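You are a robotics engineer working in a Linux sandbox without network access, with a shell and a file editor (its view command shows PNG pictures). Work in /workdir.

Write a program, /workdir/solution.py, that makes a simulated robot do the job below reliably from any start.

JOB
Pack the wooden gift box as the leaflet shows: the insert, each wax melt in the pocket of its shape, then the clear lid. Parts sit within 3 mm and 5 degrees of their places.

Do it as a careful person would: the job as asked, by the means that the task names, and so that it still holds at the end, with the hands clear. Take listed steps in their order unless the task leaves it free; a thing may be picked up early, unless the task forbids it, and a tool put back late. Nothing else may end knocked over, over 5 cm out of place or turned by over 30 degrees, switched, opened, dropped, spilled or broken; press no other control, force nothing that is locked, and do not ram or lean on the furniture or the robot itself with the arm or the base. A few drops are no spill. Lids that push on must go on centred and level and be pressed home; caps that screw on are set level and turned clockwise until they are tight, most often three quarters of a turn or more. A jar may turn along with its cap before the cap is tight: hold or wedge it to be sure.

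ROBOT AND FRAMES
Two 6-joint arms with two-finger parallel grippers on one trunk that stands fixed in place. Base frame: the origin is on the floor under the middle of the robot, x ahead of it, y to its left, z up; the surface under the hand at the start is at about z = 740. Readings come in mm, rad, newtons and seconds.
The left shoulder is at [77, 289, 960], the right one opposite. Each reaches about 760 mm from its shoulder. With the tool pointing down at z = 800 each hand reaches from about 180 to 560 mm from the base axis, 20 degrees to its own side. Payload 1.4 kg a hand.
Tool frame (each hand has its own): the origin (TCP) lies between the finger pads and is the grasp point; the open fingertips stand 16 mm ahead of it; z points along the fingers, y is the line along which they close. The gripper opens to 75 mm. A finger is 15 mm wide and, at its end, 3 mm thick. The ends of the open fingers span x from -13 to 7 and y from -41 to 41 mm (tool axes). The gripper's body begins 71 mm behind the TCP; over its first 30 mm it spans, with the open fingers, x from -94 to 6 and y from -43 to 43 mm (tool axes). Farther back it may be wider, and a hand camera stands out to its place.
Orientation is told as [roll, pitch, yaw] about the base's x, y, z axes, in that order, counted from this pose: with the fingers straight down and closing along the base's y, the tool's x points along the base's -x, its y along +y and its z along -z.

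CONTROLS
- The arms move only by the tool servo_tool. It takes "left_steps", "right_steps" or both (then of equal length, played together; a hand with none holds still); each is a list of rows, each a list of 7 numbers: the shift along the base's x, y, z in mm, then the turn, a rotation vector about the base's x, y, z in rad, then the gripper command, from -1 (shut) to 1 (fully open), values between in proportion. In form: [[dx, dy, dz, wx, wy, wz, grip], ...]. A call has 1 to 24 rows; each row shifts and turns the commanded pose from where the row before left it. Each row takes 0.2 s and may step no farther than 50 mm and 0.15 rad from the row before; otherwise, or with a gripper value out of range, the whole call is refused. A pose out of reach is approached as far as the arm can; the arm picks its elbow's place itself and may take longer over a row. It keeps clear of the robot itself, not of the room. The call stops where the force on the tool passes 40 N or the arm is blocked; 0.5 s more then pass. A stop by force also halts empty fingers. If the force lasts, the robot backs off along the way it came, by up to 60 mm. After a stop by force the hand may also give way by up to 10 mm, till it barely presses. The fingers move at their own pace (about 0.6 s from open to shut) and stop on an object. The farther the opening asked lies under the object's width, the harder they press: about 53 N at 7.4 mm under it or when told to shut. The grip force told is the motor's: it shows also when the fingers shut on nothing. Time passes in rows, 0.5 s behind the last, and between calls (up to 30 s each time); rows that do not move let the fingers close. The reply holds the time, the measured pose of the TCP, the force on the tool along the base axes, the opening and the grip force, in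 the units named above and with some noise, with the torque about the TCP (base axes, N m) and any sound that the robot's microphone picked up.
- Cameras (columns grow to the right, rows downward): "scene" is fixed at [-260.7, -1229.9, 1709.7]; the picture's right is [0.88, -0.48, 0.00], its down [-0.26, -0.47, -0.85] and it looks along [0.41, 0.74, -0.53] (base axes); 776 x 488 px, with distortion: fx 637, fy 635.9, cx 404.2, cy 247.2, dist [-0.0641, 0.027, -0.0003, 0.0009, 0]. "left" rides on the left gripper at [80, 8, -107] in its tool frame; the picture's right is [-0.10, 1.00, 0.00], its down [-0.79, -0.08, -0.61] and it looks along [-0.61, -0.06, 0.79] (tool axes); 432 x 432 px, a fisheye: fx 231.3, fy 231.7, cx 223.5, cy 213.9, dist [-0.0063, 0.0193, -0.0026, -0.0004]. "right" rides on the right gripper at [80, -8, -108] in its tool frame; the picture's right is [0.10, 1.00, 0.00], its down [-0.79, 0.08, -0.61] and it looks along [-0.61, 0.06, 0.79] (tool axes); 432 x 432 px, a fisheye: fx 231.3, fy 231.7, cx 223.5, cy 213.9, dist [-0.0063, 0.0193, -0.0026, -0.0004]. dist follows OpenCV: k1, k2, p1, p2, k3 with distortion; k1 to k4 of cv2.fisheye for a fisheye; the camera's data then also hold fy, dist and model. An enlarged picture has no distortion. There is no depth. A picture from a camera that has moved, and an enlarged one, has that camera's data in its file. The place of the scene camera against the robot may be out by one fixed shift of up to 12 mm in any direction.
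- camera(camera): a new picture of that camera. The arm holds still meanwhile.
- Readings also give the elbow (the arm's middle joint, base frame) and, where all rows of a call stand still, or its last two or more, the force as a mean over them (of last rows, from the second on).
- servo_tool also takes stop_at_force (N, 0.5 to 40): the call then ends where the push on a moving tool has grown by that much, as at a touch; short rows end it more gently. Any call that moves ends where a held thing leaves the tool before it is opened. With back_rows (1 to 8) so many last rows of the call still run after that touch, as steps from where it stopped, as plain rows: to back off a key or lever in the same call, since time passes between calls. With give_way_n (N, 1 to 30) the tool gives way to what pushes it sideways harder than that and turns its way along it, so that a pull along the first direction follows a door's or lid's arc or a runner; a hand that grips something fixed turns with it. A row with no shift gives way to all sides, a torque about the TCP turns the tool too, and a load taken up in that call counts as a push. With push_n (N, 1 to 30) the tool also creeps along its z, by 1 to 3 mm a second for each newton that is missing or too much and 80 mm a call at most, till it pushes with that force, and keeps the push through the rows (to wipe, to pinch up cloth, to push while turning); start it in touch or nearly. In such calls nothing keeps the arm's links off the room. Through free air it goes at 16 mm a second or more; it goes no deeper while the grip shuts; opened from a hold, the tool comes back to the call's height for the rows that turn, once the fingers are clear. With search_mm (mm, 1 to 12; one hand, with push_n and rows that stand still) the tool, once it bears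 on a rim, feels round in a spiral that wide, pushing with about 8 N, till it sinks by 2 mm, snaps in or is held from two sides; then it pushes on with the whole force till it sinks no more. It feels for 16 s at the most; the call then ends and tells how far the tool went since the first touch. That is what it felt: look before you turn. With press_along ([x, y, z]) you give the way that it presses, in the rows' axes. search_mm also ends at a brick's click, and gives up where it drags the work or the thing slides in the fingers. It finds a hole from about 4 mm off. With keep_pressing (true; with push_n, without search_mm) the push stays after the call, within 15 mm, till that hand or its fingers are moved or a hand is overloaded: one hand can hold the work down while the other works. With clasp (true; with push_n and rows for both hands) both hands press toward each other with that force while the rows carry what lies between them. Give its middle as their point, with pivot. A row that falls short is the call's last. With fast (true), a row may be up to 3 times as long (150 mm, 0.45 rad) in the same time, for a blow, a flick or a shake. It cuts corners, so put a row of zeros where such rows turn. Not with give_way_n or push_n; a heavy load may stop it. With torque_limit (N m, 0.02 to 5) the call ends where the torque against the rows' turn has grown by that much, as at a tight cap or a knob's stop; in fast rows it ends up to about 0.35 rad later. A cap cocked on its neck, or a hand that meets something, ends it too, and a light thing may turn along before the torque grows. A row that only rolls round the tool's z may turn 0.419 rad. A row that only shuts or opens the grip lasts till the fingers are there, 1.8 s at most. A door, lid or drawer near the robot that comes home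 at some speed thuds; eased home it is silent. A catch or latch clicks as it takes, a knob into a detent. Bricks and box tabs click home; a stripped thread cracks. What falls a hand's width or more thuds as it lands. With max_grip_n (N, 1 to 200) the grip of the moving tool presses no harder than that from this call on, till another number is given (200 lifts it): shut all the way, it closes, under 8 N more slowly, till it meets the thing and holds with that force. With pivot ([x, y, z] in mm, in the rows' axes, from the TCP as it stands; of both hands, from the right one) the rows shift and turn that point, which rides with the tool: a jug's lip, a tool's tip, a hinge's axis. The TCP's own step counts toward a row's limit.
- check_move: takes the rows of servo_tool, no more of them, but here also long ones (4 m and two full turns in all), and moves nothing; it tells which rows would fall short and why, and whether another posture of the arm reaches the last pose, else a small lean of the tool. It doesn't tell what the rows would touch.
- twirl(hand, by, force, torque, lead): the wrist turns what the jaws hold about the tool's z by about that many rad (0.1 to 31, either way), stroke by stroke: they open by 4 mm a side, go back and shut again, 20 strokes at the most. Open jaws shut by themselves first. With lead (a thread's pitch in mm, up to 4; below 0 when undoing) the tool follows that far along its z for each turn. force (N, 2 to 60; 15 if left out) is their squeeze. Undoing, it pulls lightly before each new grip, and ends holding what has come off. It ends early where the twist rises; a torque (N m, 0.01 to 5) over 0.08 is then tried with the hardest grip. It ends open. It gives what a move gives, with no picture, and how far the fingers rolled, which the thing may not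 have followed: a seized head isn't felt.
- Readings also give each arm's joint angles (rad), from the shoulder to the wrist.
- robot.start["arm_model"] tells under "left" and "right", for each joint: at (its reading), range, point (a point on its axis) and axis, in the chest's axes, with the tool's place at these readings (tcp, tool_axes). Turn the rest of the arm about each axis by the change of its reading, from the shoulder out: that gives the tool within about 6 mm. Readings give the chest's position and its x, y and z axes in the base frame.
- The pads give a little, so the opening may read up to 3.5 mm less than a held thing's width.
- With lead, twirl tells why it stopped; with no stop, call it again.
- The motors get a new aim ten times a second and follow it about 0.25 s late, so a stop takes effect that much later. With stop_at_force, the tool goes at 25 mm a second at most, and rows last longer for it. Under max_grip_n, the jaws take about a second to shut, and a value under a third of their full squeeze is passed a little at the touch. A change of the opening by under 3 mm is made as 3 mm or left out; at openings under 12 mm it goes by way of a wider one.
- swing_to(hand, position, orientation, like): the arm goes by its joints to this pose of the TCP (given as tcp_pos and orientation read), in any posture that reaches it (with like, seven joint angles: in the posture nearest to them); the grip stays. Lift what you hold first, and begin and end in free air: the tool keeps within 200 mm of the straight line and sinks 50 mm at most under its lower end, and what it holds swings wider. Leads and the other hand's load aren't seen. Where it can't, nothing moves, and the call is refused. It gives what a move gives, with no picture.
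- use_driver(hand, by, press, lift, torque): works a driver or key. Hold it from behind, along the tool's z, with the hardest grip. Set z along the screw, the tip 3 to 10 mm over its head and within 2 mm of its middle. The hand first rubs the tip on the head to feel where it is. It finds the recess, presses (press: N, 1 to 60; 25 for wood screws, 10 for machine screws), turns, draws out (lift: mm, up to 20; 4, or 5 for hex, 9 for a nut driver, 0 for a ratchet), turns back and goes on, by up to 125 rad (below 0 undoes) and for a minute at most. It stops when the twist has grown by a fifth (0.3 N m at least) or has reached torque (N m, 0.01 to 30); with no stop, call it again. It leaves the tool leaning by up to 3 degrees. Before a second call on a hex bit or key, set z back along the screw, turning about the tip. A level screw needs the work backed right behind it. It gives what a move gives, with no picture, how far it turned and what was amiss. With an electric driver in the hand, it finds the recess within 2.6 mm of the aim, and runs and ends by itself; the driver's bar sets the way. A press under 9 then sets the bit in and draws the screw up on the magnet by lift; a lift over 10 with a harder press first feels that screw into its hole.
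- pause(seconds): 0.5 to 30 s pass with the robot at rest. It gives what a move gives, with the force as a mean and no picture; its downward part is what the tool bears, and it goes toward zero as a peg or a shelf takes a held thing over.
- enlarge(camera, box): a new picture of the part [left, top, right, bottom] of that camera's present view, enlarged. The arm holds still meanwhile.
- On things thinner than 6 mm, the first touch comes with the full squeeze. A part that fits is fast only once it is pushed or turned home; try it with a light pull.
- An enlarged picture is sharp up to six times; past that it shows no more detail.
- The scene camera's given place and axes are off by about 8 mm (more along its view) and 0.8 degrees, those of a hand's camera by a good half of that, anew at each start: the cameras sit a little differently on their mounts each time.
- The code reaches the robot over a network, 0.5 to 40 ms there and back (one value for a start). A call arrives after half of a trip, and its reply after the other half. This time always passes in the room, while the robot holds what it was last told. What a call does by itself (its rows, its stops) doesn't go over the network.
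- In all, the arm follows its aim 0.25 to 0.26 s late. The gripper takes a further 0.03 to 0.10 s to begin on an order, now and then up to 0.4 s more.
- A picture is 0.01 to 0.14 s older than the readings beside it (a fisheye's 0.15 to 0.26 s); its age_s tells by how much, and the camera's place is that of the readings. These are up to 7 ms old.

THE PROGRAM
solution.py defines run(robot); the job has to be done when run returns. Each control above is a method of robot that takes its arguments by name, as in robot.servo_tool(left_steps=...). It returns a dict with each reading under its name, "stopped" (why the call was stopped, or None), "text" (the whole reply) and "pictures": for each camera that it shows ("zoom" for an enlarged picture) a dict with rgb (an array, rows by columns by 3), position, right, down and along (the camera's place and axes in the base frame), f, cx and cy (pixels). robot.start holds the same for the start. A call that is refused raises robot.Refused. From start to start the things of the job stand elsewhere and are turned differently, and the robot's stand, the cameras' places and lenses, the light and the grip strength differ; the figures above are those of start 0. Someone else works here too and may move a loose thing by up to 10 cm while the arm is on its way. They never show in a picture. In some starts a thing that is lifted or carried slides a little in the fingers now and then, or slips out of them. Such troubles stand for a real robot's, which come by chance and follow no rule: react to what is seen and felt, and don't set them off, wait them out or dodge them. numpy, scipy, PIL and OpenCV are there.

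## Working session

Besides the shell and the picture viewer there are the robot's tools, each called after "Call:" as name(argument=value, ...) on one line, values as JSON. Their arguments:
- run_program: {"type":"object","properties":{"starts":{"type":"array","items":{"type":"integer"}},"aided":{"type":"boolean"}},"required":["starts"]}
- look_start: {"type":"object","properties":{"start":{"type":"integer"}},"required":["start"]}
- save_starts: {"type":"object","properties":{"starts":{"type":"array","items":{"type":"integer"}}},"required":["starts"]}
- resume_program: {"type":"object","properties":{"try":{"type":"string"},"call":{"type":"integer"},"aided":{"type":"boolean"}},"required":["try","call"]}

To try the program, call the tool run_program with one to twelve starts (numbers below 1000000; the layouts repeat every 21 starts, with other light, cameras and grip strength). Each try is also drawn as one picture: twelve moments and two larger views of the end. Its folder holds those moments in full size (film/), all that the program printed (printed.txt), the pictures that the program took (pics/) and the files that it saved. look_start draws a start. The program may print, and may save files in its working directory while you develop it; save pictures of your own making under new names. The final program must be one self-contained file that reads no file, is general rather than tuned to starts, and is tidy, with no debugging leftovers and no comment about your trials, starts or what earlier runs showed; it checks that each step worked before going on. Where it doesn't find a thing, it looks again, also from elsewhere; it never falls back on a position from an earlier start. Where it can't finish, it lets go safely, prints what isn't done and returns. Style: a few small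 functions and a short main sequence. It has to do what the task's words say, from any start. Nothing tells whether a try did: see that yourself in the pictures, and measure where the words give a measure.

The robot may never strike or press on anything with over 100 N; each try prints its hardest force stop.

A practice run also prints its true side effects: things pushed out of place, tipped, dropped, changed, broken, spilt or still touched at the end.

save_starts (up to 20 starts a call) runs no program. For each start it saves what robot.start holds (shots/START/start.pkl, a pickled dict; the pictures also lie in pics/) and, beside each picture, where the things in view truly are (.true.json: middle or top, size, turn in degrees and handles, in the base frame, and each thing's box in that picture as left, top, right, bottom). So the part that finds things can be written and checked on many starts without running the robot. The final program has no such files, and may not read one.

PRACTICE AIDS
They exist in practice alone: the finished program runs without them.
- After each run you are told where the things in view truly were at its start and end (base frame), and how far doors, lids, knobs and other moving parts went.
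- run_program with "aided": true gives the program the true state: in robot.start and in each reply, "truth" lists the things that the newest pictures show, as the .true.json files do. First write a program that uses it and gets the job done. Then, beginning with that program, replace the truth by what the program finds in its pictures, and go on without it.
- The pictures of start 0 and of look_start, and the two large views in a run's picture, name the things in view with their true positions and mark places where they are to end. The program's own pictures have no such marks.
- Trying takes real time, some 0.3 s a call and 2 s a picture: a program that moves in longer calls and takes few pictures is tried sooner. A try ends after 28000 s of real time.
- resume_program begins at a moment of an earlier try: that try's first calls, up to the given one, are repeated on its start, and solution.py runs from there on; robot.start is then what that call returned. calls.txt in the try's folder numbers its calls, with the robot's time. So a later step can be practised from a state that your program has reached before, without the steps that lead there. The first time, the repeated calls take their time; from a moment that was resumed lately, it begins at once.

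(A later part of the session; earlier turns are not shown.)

```bash
cd /workdir && cat src/hand.py src/plan.py src/arm.py
```

```text
STOPS = np.array([[-2.1, -0.7, 0.36, -1.52, -1.52, -2.04], [2.1, 2.04, 3, 1.52, 1.52, 2.04]])
LIMITS = STOPS + [[0.07], [-0.07]]
FRICTION = np.array([4.5, 20, 10, 18, 14, 12]) / 1000  # how far each joint trails its command (rad)
SAG = np.array([0, 0, -9, 2, 0, 2]) / 1000
BACKLASH = np.array([3.5, 2, 3, 3.5, 4, 4]) / 1000
SLIP = np.array([1.5, 3, 3.5, 3, 2, 2]) / 1000  # scatter of where each joint stops
OFFSETS, DOUBT = np.array([0, 10, 3, 0, 0, 0]) / 1000, np.diag([9, 10, 10, 45, 25, 35]) ** 2 / 1e6  # of the joints, as expected
LEVEL = [0, 1, 5]  # tilts and height in a twist
FINE = np.array([1, 1.2, 1.8, 2.5, 3, 5]) / 1000  # joint errors that aren't worth a move


def camera_pose(picture):
    T = shift(*picture["position"])
    T[:3, :3] = Rotation.from_matrix(np.c_[picture["right"], picture["down"], picture["along"]]).as_matrix()
    return T


def hand_points(gap):
    """Points on the fingers (first left, then right), the gripper's body and its camera, in the tool frame."""
    finger = np.array([(6.5, 0, 16), (-5, 0, 16), (6.5, 3, 16), (-5, 3, 16), (6.5, 5, 6), (-13, 4, 6), (6.5, 7, -4), (-22, 0, -4),
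                       (6.5, 11, -20), (-35, 6, -20), (6.5, 0, -71), (6.5, 32, -71), (-40, 32, -71), (-80, 0, -71)]) + [0, gap / 2, 0]
    body = [(x, y, -71) for x in (6, -94) for y in (-60, 60)]
    camera = [(x, y, z) for x in (68, 92) for y in (-20, 20) for z in (-95, -119)]
    return finger, finger * [1, -1, 1], np.array(body, float), np.array(camera, float)


class Stopped(Exception):
    """A step went wrong and has to be begun again."""


class Hand:
    """An arm and its camera. The pose is that of the motors, corrected for joint offsets and backlash."""

    def __init__(self, robot, side):
        self.robot, self.side, self.lens = robot, side, robot.start["pictures"][side]
        self.aim, self.gap, self.grip = self.reading(robot.start), robot.start[side + "_finger_gap"], 1
        self.mount = inv(self.aim) @ camera_pose(self.lens)
        self.motors, self.play, self.offsets = joints(side, self.aim)[0], np.zeros(6), OFFSETS
        self.sag, self.friction, self.doubt, self.stand = SAG, FRICTION, DOUBT, stand(OFFSETS)

    def reading(self, reply):
        T = shift(*reply[self.side + "_tcp_pos"])
        T[:3, :3] = Rotation.from_euler("xyz", reply[self.side + "_orientation"]).as_matrix()
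        return T @ DOWN

    def note(self, reply):
        q, sign = reply[self.side + "_joint angles"], SIDE[self.side]
        motors = np.array([-sign * q[0], q[1], q[3], q[4], sign * (q[5] - np.pi / 2), -sign * q[6]])
        self.play, self.motors = np.clip(self.play + motors - self.motors, -BACKLASH, BACKLASH), motors
        self.gap = reply[self.side + "_finger_gap"]

    @property
    def links(self):
        return self.motors - self.play + self.offsets

    @property
    def pose(self):
        return self.tool(self.links)

    def tool(self, links):
        return self.stand @ tool_pose(self.side, links)

    def joints(self, poses):
        return joints(self.side, inv(self.stand) @ poses)

    def strain(self, poses):
        """How awkward the tool poses are for the arm; endless where they are out of its reach."""
        q, stretch = self.joints(poses)
        within = (stretch < REACH) & (q - self.offsets > LIMITS[0]).all(-1) & (q - self.offsets < LIMITS[1]).all(-1)
        lean = np.degrees(np.arccos(-poses[..., 2, 2].clip(-1, 1)))
        by_trunk = ([192, 886] - (poses @ self.mount)[..., :3:2, 3]).min(-1).clip(0)  # the camera, in x and z
        cost = ((stretch - 475).clip(0) / 22) ** 2 + (lean / 45) ** 4 + (q[..., 5] / 2.5) ** 2 + (by_trunk / 7) ** 2
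        return np.where(within, cost, np.inf)

    def way(self, A, B, step, straight):
        """Joint angles from pose A to pose B that start and end gently: along a straight line, or joint by joint."""
        a, b = self.joints(np.array([A, B]))[0]
        turn = np.linalg.norm(rotvec(B @ inv(A))) if straight else np.abs(b - a) @ [1, 0, 0, 0, 1, 1] + abs((b - a)[1:4].sum())
        count = int(max(np.linalg.norm((B - A)[:3, 3]) / step, turn / 0.08, np.abs(b - a).max() / 0.12)) + 1
        shares = (1 - np.cos(np.linspace(0, np.pi, count + 1))) / 2
        if not straight:
            return a + shares[:, None] * (b - a)
        poses = [pose(A[:3, 3] + s * (B - A)[:3, 3], s * rotvec(B @ inv(A))) @ pose(turn=rotvec(A)) for s in shares]
        return self.joints(np.array(poses))[0]

    def send(self, poses, **options):
        """Command the poses, one a row."""
        for k in range(0, len(poses), 18):
            rows = []
            for goal in poses[k:k + 18]:
                step, self.aim = np.r_[goal[:3, 3] - self.aim[:3, 3], rotvec(goal @ inv(self.aim))], goal
                count = int(max(np.linalg.norm(step[:3]) / 49, np.linalg.norm(step[3:]) / 0.148)) + 1
                rows += [[*(step / count).tolist(), self.grip]] * count
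            for j in range(0, len(rows), 24):
                reply = self.robot.servo_tool(**{self.side + "_steps": rows[j:j + 24]}, **options)
                self.note(reply)
                if reply["stopped"]:
                    self.aim = self.reading(reply)
                    raise Stopped(reply["stopped"])
                if "out of reach" in reply["text"]:
                    self.stay(reply)
                    break

    def stay(self, reply):
        """After a row that fell short the commanded pose isn't known: set it to where the tool is."""
        self.aim = self.reading(reply)
        position, orientation, like = (list(reply[f"{self.side}_{key}"]) for key in ("tcp_pos", "orientation", "joint angles"))
        self.note(self.robot.swing_to(hand=self.side, position=position, orientation=orientation, like=like))

    def follow(self, path, learn=False, high=False):
        """Go through the joint angles, with each joint's command leading by its friction and backlash.

        To stay high, the shoulder gets no lead downward: at speed it needs none."""
        change = path[-1] - self.links
        turn = np.sign(change) * (np.abs(change) > FINE)
        motors = np.where(turn, path - self.offsets + turn * BACKLASH, self.motors)
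        lead = self.sag + turn * self.friction
        lead[1] = min(lead[1], 0) if high else lead[1]
        self.send([tool_pose(self.side, np.clip(q + lead, *STOPS)) for q in [*motors, motors[-1], motors[-1]]])
        if learn:
            short = np.abs(turn) * (motors[-1] - self.motors)
            self.sag = np.clip(self.sag + 0.3 * short, SAG - FRICTION, SAG + FRICTION)
            self.friction = np.clip(self.friction + 0.25 * turn * short, 0.7 * FRICTION, 1.4 * FRICTION)

    def move(self, goal, step=20, straight=True, learn=False):
        self.follow(self.way(self.pose, goal, step, straight), learn, not straight)

    def correction(self, goal, part):
        """The change of the fewest joints that brings the held part to the goal, and how much nearer than by the shoulder alone."""
        radius = np.abs(part.outline).max()
        weights = np.array([10 + radius / 3, 10 + radius / 3, radius, 1, 1, 3])
        J = jacobian(lambda change: self.tool(self.links + change) @ part.local) * weights[:, None]
        need = twist(inv(part.pose) @ goal) * weights
        across = J - np.outer(unit(J[:, 1]), unit(J[:, 1]) @ J)
        choices = np.array([moving for moving in product((0, 1), repeat=6) if moving[1]])
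        changes = np.linalg.pinv(J * choices[:, None]) @ need
        left = ((need - changes @ J.T) ** 2).sum(1)
        best = 1 + (left + choices @ ((across * SLIP) ** 2).sum(0) + (changes ** 2).sum(1) * 150)[1:].argmin()
        return changes[best], np.sqrt(max(0, left[0] - left[best]))

    def swoop(self, change, down, learn=False):
        """Change the joints, and the shoulder so much more that the tool ends this far down."""
        lever = np.linalg.norm(self.pose[:2, 3] - [60, 300 * SIDE[self.side]]) - 20
        change = change + np.eye(6)[1] * down / lever
        self.follow(self.links + np.linspace(0, 1, int(np.abs(change).max() / 0.008) + 3)[:, None] * change, learn)

    def settle(self, goal, within=0.7, tries=5):
        if self.joints(goal)[1] > FULL_STRETCH:
            raise Stopped("the arm doesn't reach so far")
        for _ in range(tries):
            self.move(goal, 6, learn=True)
            off = inv(goal) @ self.pose
            if np.linalg.norm(off[:3, 3]) < within and angle(off) < 0.7:
                break

    def rise(self, by, step=6):
        self.move(shift(z=by) @ self.pose, step)

    def is_empty(self):
        self.send([self.aim] * 4)
        return self.gap < 2

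    def open(self, gap):
        self.grip = float(np.clip(gap / 37.5 - 1, -1, 1))
        self.send([self.aim] * 2)

    def shut(self, force):
        self.grip = -1
        self.send([self.aim] * 6, max_grip_n=force)

    def view(self, picture):
        """The picture as taken from the camera's present pose, with the gripper marked as blocking it."""
        view = View(picture, self.pose @ self.mount)
        for points in hand_points(self.gap - 1.5)[:3]:
            cv2.fillConvexPoly(view.blocked, cv2.convexHull(view.pixels(apply(self.pose, points)).round().astype(np.int32)), 1)
        view.blocked = cv2.dilate(view.blocked, np.ones((5, 5), np.uint8))
        return view

    def wide(self):
        """The fisheye's picture, undistorted."""
        picture, f = self.robot.camera(camera=self.side)["pictures"][self.side], 230
        lens = np.array([[picture["f"], 0, picture["cx"]], [0, picture["fy"], picture["cy"]], [0, 0, 1]])
        flat = np.array([[f, 0, 1.5 * f], [0, f, 1.3 * f], [0, 0, 1]])
        maps = cv2.fisheye.initUndistortRectifyMap(lens, np.array(picture["dist"], float), np.eye(3), flat, (3 * f, int(1.7 * f)), cv2.CV_32FC1)
        return self.view(dict(rgb=cv2.remap(picture["rgb"], *maps, cv2.INTER_CUBIC), f=f, cx=1.5 * f, cy=1.3 * f))

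    def zoom(self, middle, size):
        """An enlarged picture of a square window, given in focal lengths."""
        ends = np.array([(-size / 2, 0), (size / 2, 0)]) + middle
        pixels = self.lens["f"] * np.arctan(np.linalg.norm(ends, axis=1))[:, None] * unit(ends) + [self.lens["cx"], self.lens["cy"]]
        (left, right), row = pixels[:, 0].clip(0, 431), pixels[:, 1].mean().clip(10, 420)
        reply = self.robot.enlarge(camera=self.side, box=[int(v) for v in (left, row - 10, right, row + 10)])
        return self.view(reply["pictures"]["zoom"])

    def look(self, points, margin=0.06):
        """A picture that covers the points as far as the lens allows."""
        p = apply(inv(self.pose @ self.mount), points)
        p = np.clip(p[:, :2] / np.maximum(p[:, 2:], 20), [-1.4, -1.2], [1.4, 0.4])
        size = np.ptp(p, axis=0).max() + 2 * margin
        return self.wide() if size > 1.55 else self.zoom((p.min(0) + p.max(0)) / 2, max(size, 0.3))

    def find_fingers(self):
        """Measure where the camera sits from the fingertips in its picture."""
        view, model = self.zoom((0, -0.1), 0.95), fingers_model(self.gap)
        view.blocked[:] = 0
        T = slide(view, model, [self.pose @ shift(z=z) for z in range(-12, 13, 2)], 9)[0]
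        T = shift(*T[:3, 3] - self.pose[:3, 3]) @ self.pose
        found, T, _ = fit(view, model, T, T, spread([0.02] * 3, [4] * 3), (), 8)
        if found > 0.5:
            self.mount = inv(T) @ view.camera
        return found > 0.5

    def distrust(self, share):
        self.doubt = (1 - share) * self.doubt + share * DOUBT

    def sway(self, T):
        """How the joints' offsets show in the tilt and height of a thing that lies level, and the covariance of these."""
        local = inv(self.pose) @ T
        J = jacobian(lambda change: stand(self.offsets + change) @ tool_pose(self.side, self.links + change) @ local)[LEVEL]
        return J, J @ (self.doubt + np.eye(6) * 0.002 ** 2) @ J.T + np.diag([0.006, 0.006, 1.4]) ** 2

    def calibrate(self, seen, left, height):
        """Correct the offsets by a thing that lies level at this height, seen with this covariance; gives its corrected pose."""
        relative, level = inv(self.pose) @ seen, levelled(seen, height)
        J, before = self.sway(level)
        doubt = self.doubt + np.eye(6) * 0.002 ** 2
        gain = doubt @ J.T @ inv(before)
        self.offsets = self.offsets - gain @ twist(inv(level) @ seen)[LEVEL]
        self.doubt, self.stand = doubt - gain @ (before - left[np.ix_(LEVEL, LEVEL)]) @ gain.T, stand(self.offsets)
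        return self.pose @ relative


# ---------------------------------------------------------------- choosing grips


def placed(poses, points):
    return points @ np.swapaxes(poses[..., :3, :3], -1, -2) + poses[..., None, :3, 3]


def clearances(points, things):
    """The least distance of each set of points (last but one axis) from each solid of the things."""
    return np.array([d.min(-1) for thing in things for d in thing.distances(points)] + [np.full(points.shape[:-2], 999)])


def cheapest(cost, what):
    """The index of the least cost."""
    if not cost.size or cost.min() > 900:
        raise Stopped(f"the hands don't get at {what}")
    return np.unravel_index(cost.argmin(), cost.shape)


def opening(width):
    return width + 14


def grip_costs(hands, grips, poses, others=()):
    """The cost of holding a part, by its pose, the arm and the grip; it rises where the others are in the hand's way."""
    tools = np.array(poses)[:, None] @ np.array([grip for grip, _ in grips])
    cost = np.stack([hand.strain(tools) for hand in hands], 1)
    if others:
        points = placed(tools, np.array([np.concatenate(hand_points(opening(width))) for _, width in grips]))
        room = np.r_[clearances(points, others), [points[..., 2].min(-1) - TABLE]]
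        cost += (((5 - room).clip(0) / 3) ** 3).sum(0).clip(0, 1000)[:, None]
    return cost


def end_costs(hands, part, grips, base, others=()):
    """The same for the part in its place on this base, by the way round that it goes in. Held by its rib, the insert would hide the box."""
    cost = grip_costs(hands, grips, [base @ part.place @ turn for turn in part.turns], [thing for thing in others if thing.name != "box"])
    return np.where([width > 8 for _, width in grips], cost, np.inf)


def free_poses(part, others, ground):
    """Poses in front of the box or beside it in which the part and the fingers have room, and the cost of going by way of them."""
    box_x, box_y, width = ground
    xs, ys = (range(-140, 1, 20), range(-260, 261, 20)) if part.large else (range(-215, -110, 20), range(-240, 241, 30))
    poses = np.array([shift(box_x + x, box_y + y, TABLE) @ spin(z=yaw) for x in xs for y in ys for yaw in range(0, 360, 15)])
    beyond = np.abs(placed(poses, at_height(part.outline, 0))[..., 1] - box_y).max(1) - width
    room = clearances(placed(poses, np.r_[part.rim(), part.rim() / 2]), others).min(0)
    need = 15 if part.large else 25
    moved = np.linalg.norm(placed(poses, part.rim()) - apply(levelled(part.pose, TABLE), part.rim()), axis=-1)
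    cost = 1.5 + ((need - room).clip(0) / 5) ** 2 + (beyond.clip(0) / 15) ** 2 + moved.mean(1) / 400 + 5 * (moved.max(1) < 15)
    free = (room > need / 2) & (beyond < 50)
    return poses[free], cost[free]


def plan(hands, part, others, ground):
    """The hand, grip and target pose for the part, and whether that is its place or a spot to take it again from."""
    if isinstance(part.holder, Hand):
        grips = [(inv(part.local), part.holder.gap)]
        start = np.array([[0 if hand is part.holder else np.inf] for hand in hands])
    else:
        grips, start = part.grips, grip_costs(hands, part.grips, [part.pose], others)[0] + part.tried.repeat(len(LEANS), 1)
    best_end = end_costs(hands, part, part.grips, part.base.pose, others).min(0)
    targets = [part.base.pose @ part.place @ turn for turn in part.turns]
    cost = start + end_costs(hands, part, grips, part.base.pose, others) + (300 if isinstance(part.holder, Hand) and part.failures > 1 else 0)
    if cost.min() > best_end.min() + 3:
        spots, detours = free_poses(part, others, ground)

        def by_way_of(some, obstacles):
            onward = (grip_costs(hands, part.grips, spots[some], obstacles) + best_end).min((1, 2)) + detours[some]
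            return start + grip_costs(hands, grips, spots[some], obstacles) + onward[:, None, None]

        least = by_way_of(slice(None), ()).min((1, 2)) if len(spots) else np.zeros(0)
        for k in range(0, min(len(spots), 600), 30):
            some = np.argsort(least)[k:k + 30]
            if least[some[0]] < cost.min():
                targets, cost = [*targets, *spots[some]], np.r_[cost, by_way_of(some, others)]
    target, arm, grip = cheapest(cost, f"the {part.name} or its place")
    part.tried[arm, grip // len(LEANS)] += not part.holder
    return hands[arm], grips[grip], targets[target], target < len(part.turns)


def overlook(hands, point):
    """The hand and the pose from which its camera sees this point of the table best."""
    poses = np.array([shift(*point[:2], TABLE + 15) @ spin(y=-lean) @ DOWN @ shift(-20, 0, -115) for lean in range(10, 46, 5)])
    cost = np.array([hand.strain(poses) + hand.joints(poses)[1] / 500 for hand in hands])
    arm, k = np.unravel_index(cost.argmin(), cost.shape)
    return hands[arm], poses[k]


# ---------------------------------------------------------------- the arms

SIDE = {"left": 1, "right": -1}
UPPER, FORE, WRIST, HAND, CRANK = 264, np.hypot(245, 60), 74, 166.3, 44
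FULL_STRETCH, REACH = 510, 500  # from shoulder to wrist: the most that is commanded, and that is planned
DOWN = spin(y=180)


def tool_pose(side, q):
    """Joints: base, shoulder, elbow, wrist pitch, wrist yaw, roll."""
    q = np.degrees(q)
    return (shift(60, 300 * SIDE[side], 960) @ spin(z=q[0]) @ shift(20) @ spin(y=q[1]) @ shift(z=UPPER) @ spin(y=q[2] - 90)
            @ shift(245, 0, 60) @ spin(y=q[3]) @ shift(WRIST) @ spin(z=q[4]) @ spin(x=q[5]) @ shift(HAND, 0, -CRANK) @ spin(y=90))


def joints(side, T):
    """The joints for tool poses (any number of them), and how far the arm is stretched."""
    x, z = T[..., :3, 0], T[..., :3, 2]
    w = T[..., :3, 3] - HAND * z - CRANK * x - [60, 300 * SIDE[side], 960]
    base = np.arctan2(w[..., 1], w[..., 0])
    c, s = np.cos(base), np.sin(base)
    pitch = np.arctan2(-z[..., 2], z[..., 0] * c + z[..., 1] * s)
    yaw = np.arcsin(np.clip(z[..., 1] * c - z[..., 0] * s, -1, 1))
    under = -np.stack([np.sin(pitch) * c, np.sin(pitch) * s, np.cos(pitch)], -1)
    roll = np.arctan2((x * np.cross(z, under)).sum(-1), (x * under).sum(-1))
    out, up = np.hypot(w[..., 0], w[..., 1]) - 20 - WRIST * np.cos(pitch), w[..., 2] + WRIST * np.sin(pitch)
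    stretch = np.hypot(out, up)
    span = np.minimum(stretch, FULL_STRETCH)
    shoulder = np.arctan2(out, up) - np.arccos(np.clip((UPPER ** 2 + span ** 2 - FORE ** 2) / (2 * UPPER * span), -1, 1))
    elbow = np.arccos(np.clip((span ** 2 - UPPER ** 2 - FORE ** 2) / (2 * UPPER * FORE), -1, 1)) + np.arctan2(60, 245)
    return np.stack([base, shoulder, elbow, pitch - shoulder - elbow + np.pi / 2, yaw, roll], -1), stretch


def stand(offsets):
    """The shift of the whole arm that keeps the tool true in its middle posture: the joints' offsets mostly turn it."""
    q = joints("left", shift(450, 300, 820) @ DOWN)[0]
    return shift(*(tool_pose("left", q) - tool_pose("left", q + offsets))[:3, 3])


def jacobian(moved):
    """How a pose turns and shifts, in its own axes, with a change of each joint."""
    T = inv(moved(np.zeros(6)))
    return np.array([twist(T @ moved(d)) for d in np.eye(6) * 1e-4]).T / 1e-4
```

```bash
cd /workdir && cat src/geom.py src/parts.py src/things.py src/spot.py
```

```text
from itertools import product

import cv2
import numpy as np
from scipy.spatial import ConvexHull
from scipy.spatial.transform import Rotation

# ---------------------------------------------------------------- geometry (mm; poses are 4 x 4)


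def unit(v):
    return v / (np.linalg.norm(v, axis=-1, keepdims=True) + 1e-12)


def pose(at=(0, 0, 0), turn=(0, 0, 0)):
    T = np.eye(4)
    T[:3, :3], T[:3, 3] = Rotation.from_rotvec(turn).as_matrix(), at
    return T


def shift(x=0, y=0, z=0):
    return pose((x, y, z))


def spin(x=0, y=0, z=0):
    return pose(turn=np.radians([x, y, z]))


def inv(T):
    return np.linalg.inv(T)


def apply(T, points):
    return np.asarray(points, float) @ T[:3, :3].T + T[:3, 3]


def rotvec(T):
    return Rotation.from_matrix(T[:3, :3]).as_rotvec()


def twist(T):
    return np.r_[rotvec(T), T[:3, 3]]


def angle(T):
    return np.degrees(np.linalg.norm(rotvec(T)))


def apart(A, B):
    """Whether two poses differ so much that a plan made for one doesn't suit the other."""
    return np.linalg.norm((A - B)[:3, 3]) > 22 or angle(inv(A) @ B) > 12


def yaw_of(T):
    return np.degrees(np.arctan2(T[1, 0], T[0, 0]))


def tilt_of(T):
    return np.degrees(np.arccos(np.clip(T[2, 2], -1, 1)))


def levelled(T, z):
    return shift(*T[:2, 3], z) @ spin(z=yaw_of(T))


def along_sight(eye, T, z):
    """The pose moved along the line from the eye to this height."""
    return shift(*(T[:3, 3] - eye) * (z - T[2, 3]) / (T[2, 3] - eye[2])) @ T


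def wrap(degrees, period=360):
    return (degrees + period / 2) % period - period / 2


def at_height(points, z):
    return np.c_[points, np.full(len(points), z)]


def rectangle(x, y):
    return np.array([[x, -y], [x, y], [-x, y], [-x, -y]], float)


def regular(n, *radii, start=90):
    a = np.radians(start + np.arange(n * len(radii)) * 360 / (n * len(radii)))
    return np.c_[np.cos(a), np.sin(a)] * np.tile(radii, n)[:, None]


def mirrored(half):
    """The outline whose right half is given from the bottom up."""
    return np.array(list(half) + [(-x, y) for x, y in half[::-1] if x], float)


def outward(outline):
    return unit(np.roll(outline, -1, 0) - outline) @ [[0, -1], [1, 0]]


def encloses(outline, points):
    a, b = outline - points[:, None], np.roll(outline, -1, 0) - points[:, None]
    return np.abs(np.arctan2(a[..., 0] * b[..., 1] - a[..., 1] * b[..., 0], (a * b).sum(-1)).sum(1)) > 3


def grown(outline, by):
    n = outward(outline)
    m = np.roll(n, 1, 0)
    return outline + by * (n + m) / (1 + (n * m).sum(1))[:, None]


# ---------------------------------------------------------------- the parts (each has its origin in the middle of its foot)

TABLE = 740
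BRIGHT, DARK, WOOD, GOLD, RED = (1, 1, 1), (-1, -1, -1), (1, 0, -1), (1, 0.7, -1.7), (2, -1.3, -0.7)
FLOOR, RIM = 6, 18  # heights of the box
PLATE, POCKET, RIB = 12, 4, 28  # heights of the insert
MELT = 22
LID, BOW = 38.1, 54  # heights of the lid
POCKETS = {  # in the leaflet's order: place in the insert, outline, colour of the melt
    "star": ((62, 32), regular(5, 22.2, 12.95), (225, 195, 30)),
    "hexagon": ((0, 32), regular(6, 20.62, start=0), (215, 130, 45)),
    "heart": ((-62, 32), mirrored([(0, -19.3), (12.8, -6.6), (19.05, 4), (17.4, 12.7), (9.65, 17.1), (4, 15.3), (0, 11.6)]), (225, 130, 170)),
    "triangle": ((62, -32), mirrored([(16.7, -13.7), (20.29, -7.32), (3.8, 21.26)]), (150, 100, 215)),
    "square": ((0, -32), rectangle(17.52, 17.52), (100, 170, 100)),
    "drop": ((-62, -32), mirrored([(4.57, -18.81), (12.15, -13.65), (15.49, -5.13), (13.47, 3.69), (0, 23.69)]), (100, 160, 225)),
}
TURNS = {"star": 5, "hexagon": 6, "triangle": 3, "square": 4}  # ways round in which a melt fits


def melt_outline(name):
    if name == "square":
        return mirrored([(14, -16.5), (16.5, -14), (16.5, 14), (14, 16.5)])
    return regular(5, 21, 12.15) if name == "star" else grown(POCKETS[name][1], -1)


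def melt_model(name):
    model, colour = Model(), np.array(POCKETS[name][2], float)
    model.block(melt_outline(name), 0, MELT, 1.5 if name == "star" else 1.1, colour - colour.mean(), 0.4)
    return model


def insert_model(boxed=False):
    model = Model()
    model.block(rectangle(95, 61.9), 0, PLATE, 0.5, BRIGHT, 0.5, foot=False)
    if not boxed:
        model.ring(rectangle(95, 62), 1, 90, 180, step=BRIGHT)
    model.block(rectangle(40, 2), PLATE - 1, RIB, 1, (0, 0, 0), 0, foot=False)
    for place, outline, _ in POCKETS.values():
        low, high = outline + place, grown(outline, 0.88) + place
        model.ring(high, PLATE, 0, -54, step=BRIGHT, crease=0.4)
        model.ring(low, PLATE - 1.25, -54, -90, step=BRIGHT, crease=1)
        model.ring(low, POCKET + 0.15, -90, 0, step=BRIGHT, crease=-0.6)
        model.wall(low, POCKET, PLATE - 1)
        model.wall(high, PLATE - 1, PLATE)
    return model


def box_model():
    model, base = Model(), rectangle(106, 73)
    model.block(base, 0, FLOOR - 0.3, 0.3, WOOD, 0)
    model.tops.clear()
    model.ring(grown(base, -3.9), RIM - 2, 45, 90, step=WOOD, crease=1)
    model.ring(grown(base, -5.9), RIM, 0, 45, step=WOOD)
    model.ring(grown(base, -9.9), RIM - 1.5, -45, -90, step=WOOD, crease=1)
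    model.ring(grown(base, -9.9), FLOOR, -90, 0, crease=-0.3)
    rim, n = grown(base, -3.9), at_height(outward(base), 0)
    model.add(at_height(rim, FLOOR + 1), at_height(rim, RIM - 2), n, np.roll(n, 1, 0), step=WOOD)
    for inset, high in ((3.9, RIM - 2), (5.9, RIM), (8.4, RIM), (9.9, RIM - 1.5)):
        model.wall(grown(base, -inset), 0, high)
    return model


def lid_model():
    model, band = Model(), at_height(rectangle(104.8, 71.7)[[0, 1, 2, 3, 0]], 2.8)
    for way in (1, -1):
        model.line(band[::way], 0, GOLD, 0.95, 0.55)
    loop = np.array([(11.1, -9.3), (29.6, -14.8), (37, -13.9), (37, 13.9), (29.6, 14.8), (11.1, 9.3)])
    for x in (1, -1):
        model.block(loop * x, 39.7, 50.5, 1.5, RED, 0.3)
        model.wall(np.array([(105 * x, -7), (105 * x, 7)]), 0, LID - 1)
        model.line([(106.1 * x, -5, LID), (106.1 * x, 5, LID)], (x, 0, 0), RED)
        for y in (1, -1):
            model.line([(42 * x, 5.95 * y, LID), (106.1 * x, 5.95 * y, LID), (106.1 * x, 5.95 * y, 2)], (0, y, 0), RED)
    model.tops.append((rectangle(106, 6.5), LID - 0.5))
    return model


FINGER = np.array([(-22.9, 0, -6), (-4.85, 0, 16), (6.3, 0, 16), (7, 2.65, 16), (5.9, 6.5, -4), (6.7, 10.8, -20)])  # tool frame


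def fingers_model(gap):
    model = Model()
    for side in (1, -1):
        points = (FINGER + [0, gap / 2, 0]) * [1, side, 1]
        for k, out in enumerate([(0, -side, 0), (0, -side, 0), (1, 0, 1), (0, side, 0), (0, side, 0)]):
            model.line(points[k:k + 2], out, DARK)
    return model


LEANS = range(0, 51, 3)


class Thing:
    """A part of the job. Its pose is kept relative to its holder: a hand, another thing or the table (None).

    A loose thing isn't known to lie level at its usual height."""

    def __init__(self, name, model, solids, turns, pinches=(), base=None, place=None, depth=0, squeeze=25):
        self.name, self.model, self.solids = name, model, solids
        self.turns = [spin(z=k * 360 / turns) for k in range(turns)]
        self.base, self.place, self.depth, self.squeeze = base, place, depth, squeeze
        self.grips = [(finger_pose(tip, heading + flip, lean), width)
                      for tip, heading, width in pinches for flip in (0, 180) for lean in LEANS]
        self.outline, self.height = solids[0]
        self.large = np.abs(self.outline).max() > 50
        self.holder, self.local, self.lost, self.loose = None, shift(450, 0, TABLE), True, False
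        self.rounds, self.failures, self.tried = 0, 0, np.zeros((2, len(self.grips) // len(LEANS)))

    @property
    def pose(self):
        return self.holder.pose @ self.local if self.holder else self.local

    @pose.setter
    def pose(self, T):
        self.local = inv(self.holder.pose) @ T if self.holder else T

    def pass_to(self, holder):
        T, self.holder = self.pose, holder
        self.pose = T

    def corners(self):
        return apply(self.pose, np.r_[at_height(self.outline, 0), at_height(self.outline, self.height)])

    def rim(self):
        """Points round the foot, in the thing's own frame."""
        ends = at_height(self.outline, 0)
        return np.concatenate(np.linspace(ends, np.roll(ends, -1, 0), 10 if self.large else 2, endpoint=False))

    def distances(self, points):
        """For each solid, how far the points lie outside it."""
        p = apply(inv(self.pose), points)
        return [np.maximum((p[..., :2] @ outward(outline).T - (outline * outward(outline)).sum(1)).max(-1), p[..., 2] - top)
                for outline, top in self.solids]

    def goal(self):
        """The nearest of the poses in which the thing is packed."""
        return min((self.base.pose @ self.place @ turn for turn in self.turns), key=lambda T: angle(inv(T) @ self.pose))

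    def misfit(self):
        """How far the worst corner is off sideways, and the lowest and highest corner's height over its place."""
        corners = at_height(self.outline, 0)
        off = apply(inv(self.goal()) @ self.pose, corners) - corners
        return np.linalg.norm(off[:, :2], axis=1).max(), off[:, 2].min(), off[:, 2].max()

    def on_side(self):
        """Whether this is a melt that stands on its side, or is held by its faces."""
        return not self.large and (abs(self.local[1, 2]) > 0.7 if self.holder else tilt_of(self.pose) > 52)

    def sits(self, degrees):
        aside, _, high = self.misfit()
        return aside < 5.5 and high < (4.5 if self.name == "lid" else 2.8) and abs(yaw_of(inv(self.goal()) @ self.pose)) < degrees


def finger_pose(tip, heading, lean):
    """The tool's pose for pads centred over the tip point and reaching down to it."""
    rise = 7 * np.cos(np.radians(lean)) + 7.5 * np.sin(np.radians(lean))
    return shift(*tip) @ shift(z=rise) @ spin(z=heading) @ spin(y=-lean) @ DOWN @ shift(1, 0, -9)


def stable_pinches(hull, z):
    """Ways to pinch a convex outline between one of its flats and what lies across from it."""
    for a, b, n in zip(hull, np.roll(hull, -1, 0), outward(hull)):
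        depth, along = (a - hull) @ n, unit(b - a)
        across = hull[depth > depth.max() - 0.4].mean(0)
        if (b - a) @ along > 7 and a @ along + 1 < across @ along < b @ along - 1:
            yield (*(across + n * depth.max() / 2), z), np.degrees(np.arctan2(along[1], along[0])), depth.max()


def face_grips(melt):
    """Ways to pinch a melt that stands on its side, from above."""
    up = melt.pose[2, :2]
    upright = shift(z=MELT / 2) @ spin(z=np.degrees(np.arctan2(up[0], -up[1]))) @ spin(x=90)
    return [(upright @ finger_pose((0, 0, 3), heading, lean), MELT) for heading in (0, 180) for lean in LEANS]


def make_things():
    box = Thing("box", box_model(), [(rectangle(106, 73), RIM)], 2)
    by_rib, by_pockets = ((0, 0, PLATE + 3), 0, 4), ((-33, -36, POCKET + 0.8), 90, 31)
    insert = Thing("insert", insert_model(), [(rectangle(95, 62), PLATE), (rectangle(40, 2), RIB)], 1,
                   [by_rib, by_pockets], box, shift(z=FLOOR), RIM - FLOOR, 50)
    melts = []
    for name, (place, _, _) in POCKETS.items():
        hull = melt_outline(name)[ConvexHull(melt_outline(name)).vertices]
        melts.append(Thing(name, melt_model(name), [(hull, MELT)], TURNS.get(name, 1), stable_pinches(hull, 10.5),
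                           insert, shift(*place, POCKET), PLATE - POCKET))
    lid = Thing("lid", lid_model(), [(rectangle(106, 73), LID), (rectangle(38, 15), BOW)], 2,
                [((0, 0, LID + 3), 0, 18)], box, shift(z=FLOOR), RIM - FLOOR, 40)
    return box, insert, melts, lid


# ---------------------------------------------------------------- spotting things by colour and size

SHADES = {  # hue, its tolerance, least and most saturation
    "box": (27, 14, 0.33, 1), "lid": (350, 14, 0.36, 1), "star": (49, 12, 0.4, 1), "hexagon": (28, 9, 0.45, 1),
    "heart": (338, 18, 0.2, 0.65), "triangle": (268, 28, 0.22, 1), "square": (122, 38, 0.18, 1), "drop": (210, 14, 0.32, 1),
}
CELL = 4
GRID = np.stack(np.meshgrid(np.arange(140, 780, CELL), np.arange(-620, 620, CELL)), -1)
ATTITUDES = Rotation.from_euler("ZXZ", [(way, tilt, yaw - way) for tilt in range(0, 91, 10) for yaw in range(0, 360, 10)
                                        for way in np.linspace(0, 360, 1 + int(35 * np.sin(np.radians(tilt))), endpoint=False)],
                                degrees=True).as_matrix()


def stencil(thing, yaw):
    """Weights for the top view: above 0 where the thing shows its colour, below 0 round it and in its pockets."""
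    def drawn(outlines):
        image = np.zeros((2 * half + 1,) * 2, np.uint8)
        for outline in outlines:
            corners = apply(spin(z=yaw), at_height(grown(outline, -2), 0))[:, :2] / CELL + half
            cv2.fillPoly(image, [np.round(corners * 16).astype(np.int32)], 1, shift=4)
        return image

    half = int(np.linalg.norm(thing.outline, axis=1).max() / CELL) + 5
    inside = drawn([rectangle(106, 6), rectangle(38, 12)] if thing.name == "lid" else [thing.outline])
    near, far = (cv2.dilate(inside, cv2.getStructuringElement(cv2.MORPH_ELLIPSE, (k, k))) for k in (5, 11))
    holes = drawn([regular(8, 14) + place for place, _, _ in POCKETS.values() if thing.name == "insert"])
    bright, dark = inside - holes, far - near + 4 * holes
    return (bright / bright.sum() - dark / dark.sum()).astype(np.float32)


def likeness(colours, thing, seen):
    """How well each colour suits the thing. The insert is told by being lighter than what is round it."""
    if thing.name == "insert":
        light = np.log(colours.min(2) + 10)
        return np.where(seen, light, np.median(light[seen])) * 1.4
    hue, saturation, value = cv2.cvtColor(colours / 255, cv2.COLOR_RGB2HSV).transpose(2, 0, 1)
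    shade, tolerance, pale, strong = SHADES[thing.name]
    return seen & (np.abs(wrap(hue - shade)) <= tolerance) & (saturation >= pale) & (saturation <= strong) & (value > 0.1)


def likely_poses(view, thing):
    """The few poses on the table at which the picture's colours suit the thing best."""
    pixels = view.pixels(np.dstack([GRID, np.full(GRID.shape[:2], TABLE + thing.height * (1 if thing.large else 0.6))]))
    seen = view.shows(pixels.reshape(-1, 2)).reshape(GRID.shape[:2]) & (np.linalg.norm(GRID - view.camera[:2, 3], axis=-1) < 420)
    top_view = likeness(view.colours(pixels), thing, seen).astype(np.float32)
    yaws = range(0, 180, 5) if thing.large else [0]
    scores = np.array([cv2.filter2D(top_view, -1, stencil(thing, yaw)) for yaw in yaws])
    for _ in range(3):
        k, row, column = np.unravel_index(scores.argmax(), scores.shape)
        if scores[k, row, column] > 0.4:
            yield shift(*GRID[row, column], TABLE) @ spin(z=yaws[k])
        scores[:, np.linalg.norm(GRID - GRID[row, column], axis=-1) < (80 if thing.large else 30)] = 0


def fallen_poses(view, thing):
    """Poses to try for a thing that may lie anyhow near the line of sight to its present pose."""
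    eye = view.camera[:3, 3]
    if thing.large:
        return [along_sight(eye, thing.pose, TABLE + z) @ spin(*tilt, yaw) for z in (2, 11, 20, 29)
                for tilt in [(0, 0), *regular(4, 7)] for yaw in (0, 180, -4, 4, 176, 184)]
    patches = cv2.morphologyEx(likeness(cv2.blur(view.rgb, (3, 3)), thing, view.blocked == 0).astype(np.uint8), cv2.MORPH_OPEN, np.ones((7, 7)))
    borders = cv2.findContours(patches, cv2.RETR_EXTERNAL, cv2.CHAIN_APPROX_SIMPLE)[0]
    on_box = along_sight(eye, thing.pose @ shift(z=0.6 * MELT), TABLE + RIM + MELT / 2)
    poses = [on_box @ spin(*tilt) @ spin(z=yaw) @ shift(z=-MELT / 2) for tilt in [(0, 0), *regular(6, 20)] for yaw in range(0, 360 // len(thing.turns), 15)]
    return (outline_poses(eye, view.rays(max(borders, key=cv2.contourArea)[:, 0]), thing) if borders else []) + poses


def outline_poses(eye, rays, melt):
    """The poses in which the melt best fills a bundle of rays. Outlines are compared by how far they reach in each direction."""
    axis = unit(rays.min(0) + rays.max(0))
    across = unit(np.cross(axis, [0, 1, 0]))
    ways, distance = regular(24, 1) @ [across, np.cross(axis, across)], (TABLE + 22 - eye[2]) / axis[2]
    corners = np.concatenate([at_height(grown(melt.outline, -0.4), z * (MELT / 2 - 0.4)) for z in (-1, 1)])
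    points = corners @ ATTITUDES.transpose(0, 2, 1) + distance * axis
    seen, expected = ((p @ ways.T / (p @ axis)[..., None]).max(-2) for p in (rays, points))
    centred = np.eye(24) - ways @ ways.T / 12
    scale = (seen.mean() / expected.mean(1))[:, None]
    middles = eye + unit(axis + (seen - scale * expected) @ ways / 12) * distance / scale
    misses = ((seen - scale * expected) @ centred).std(1) * distance + (np.abs(middles[:, 2] - TABLE - 25) - 25).clip(0) / 20
    poses = np.tile(np.eye(4), (len(misses), 1, 1))
    poses[:, :3, :3], poses[:, :3, 3] = ATTITUDES, middles
    return list(poses[np.argsort(misses)[:40]] @ shift(z=-MELT / 2))
```

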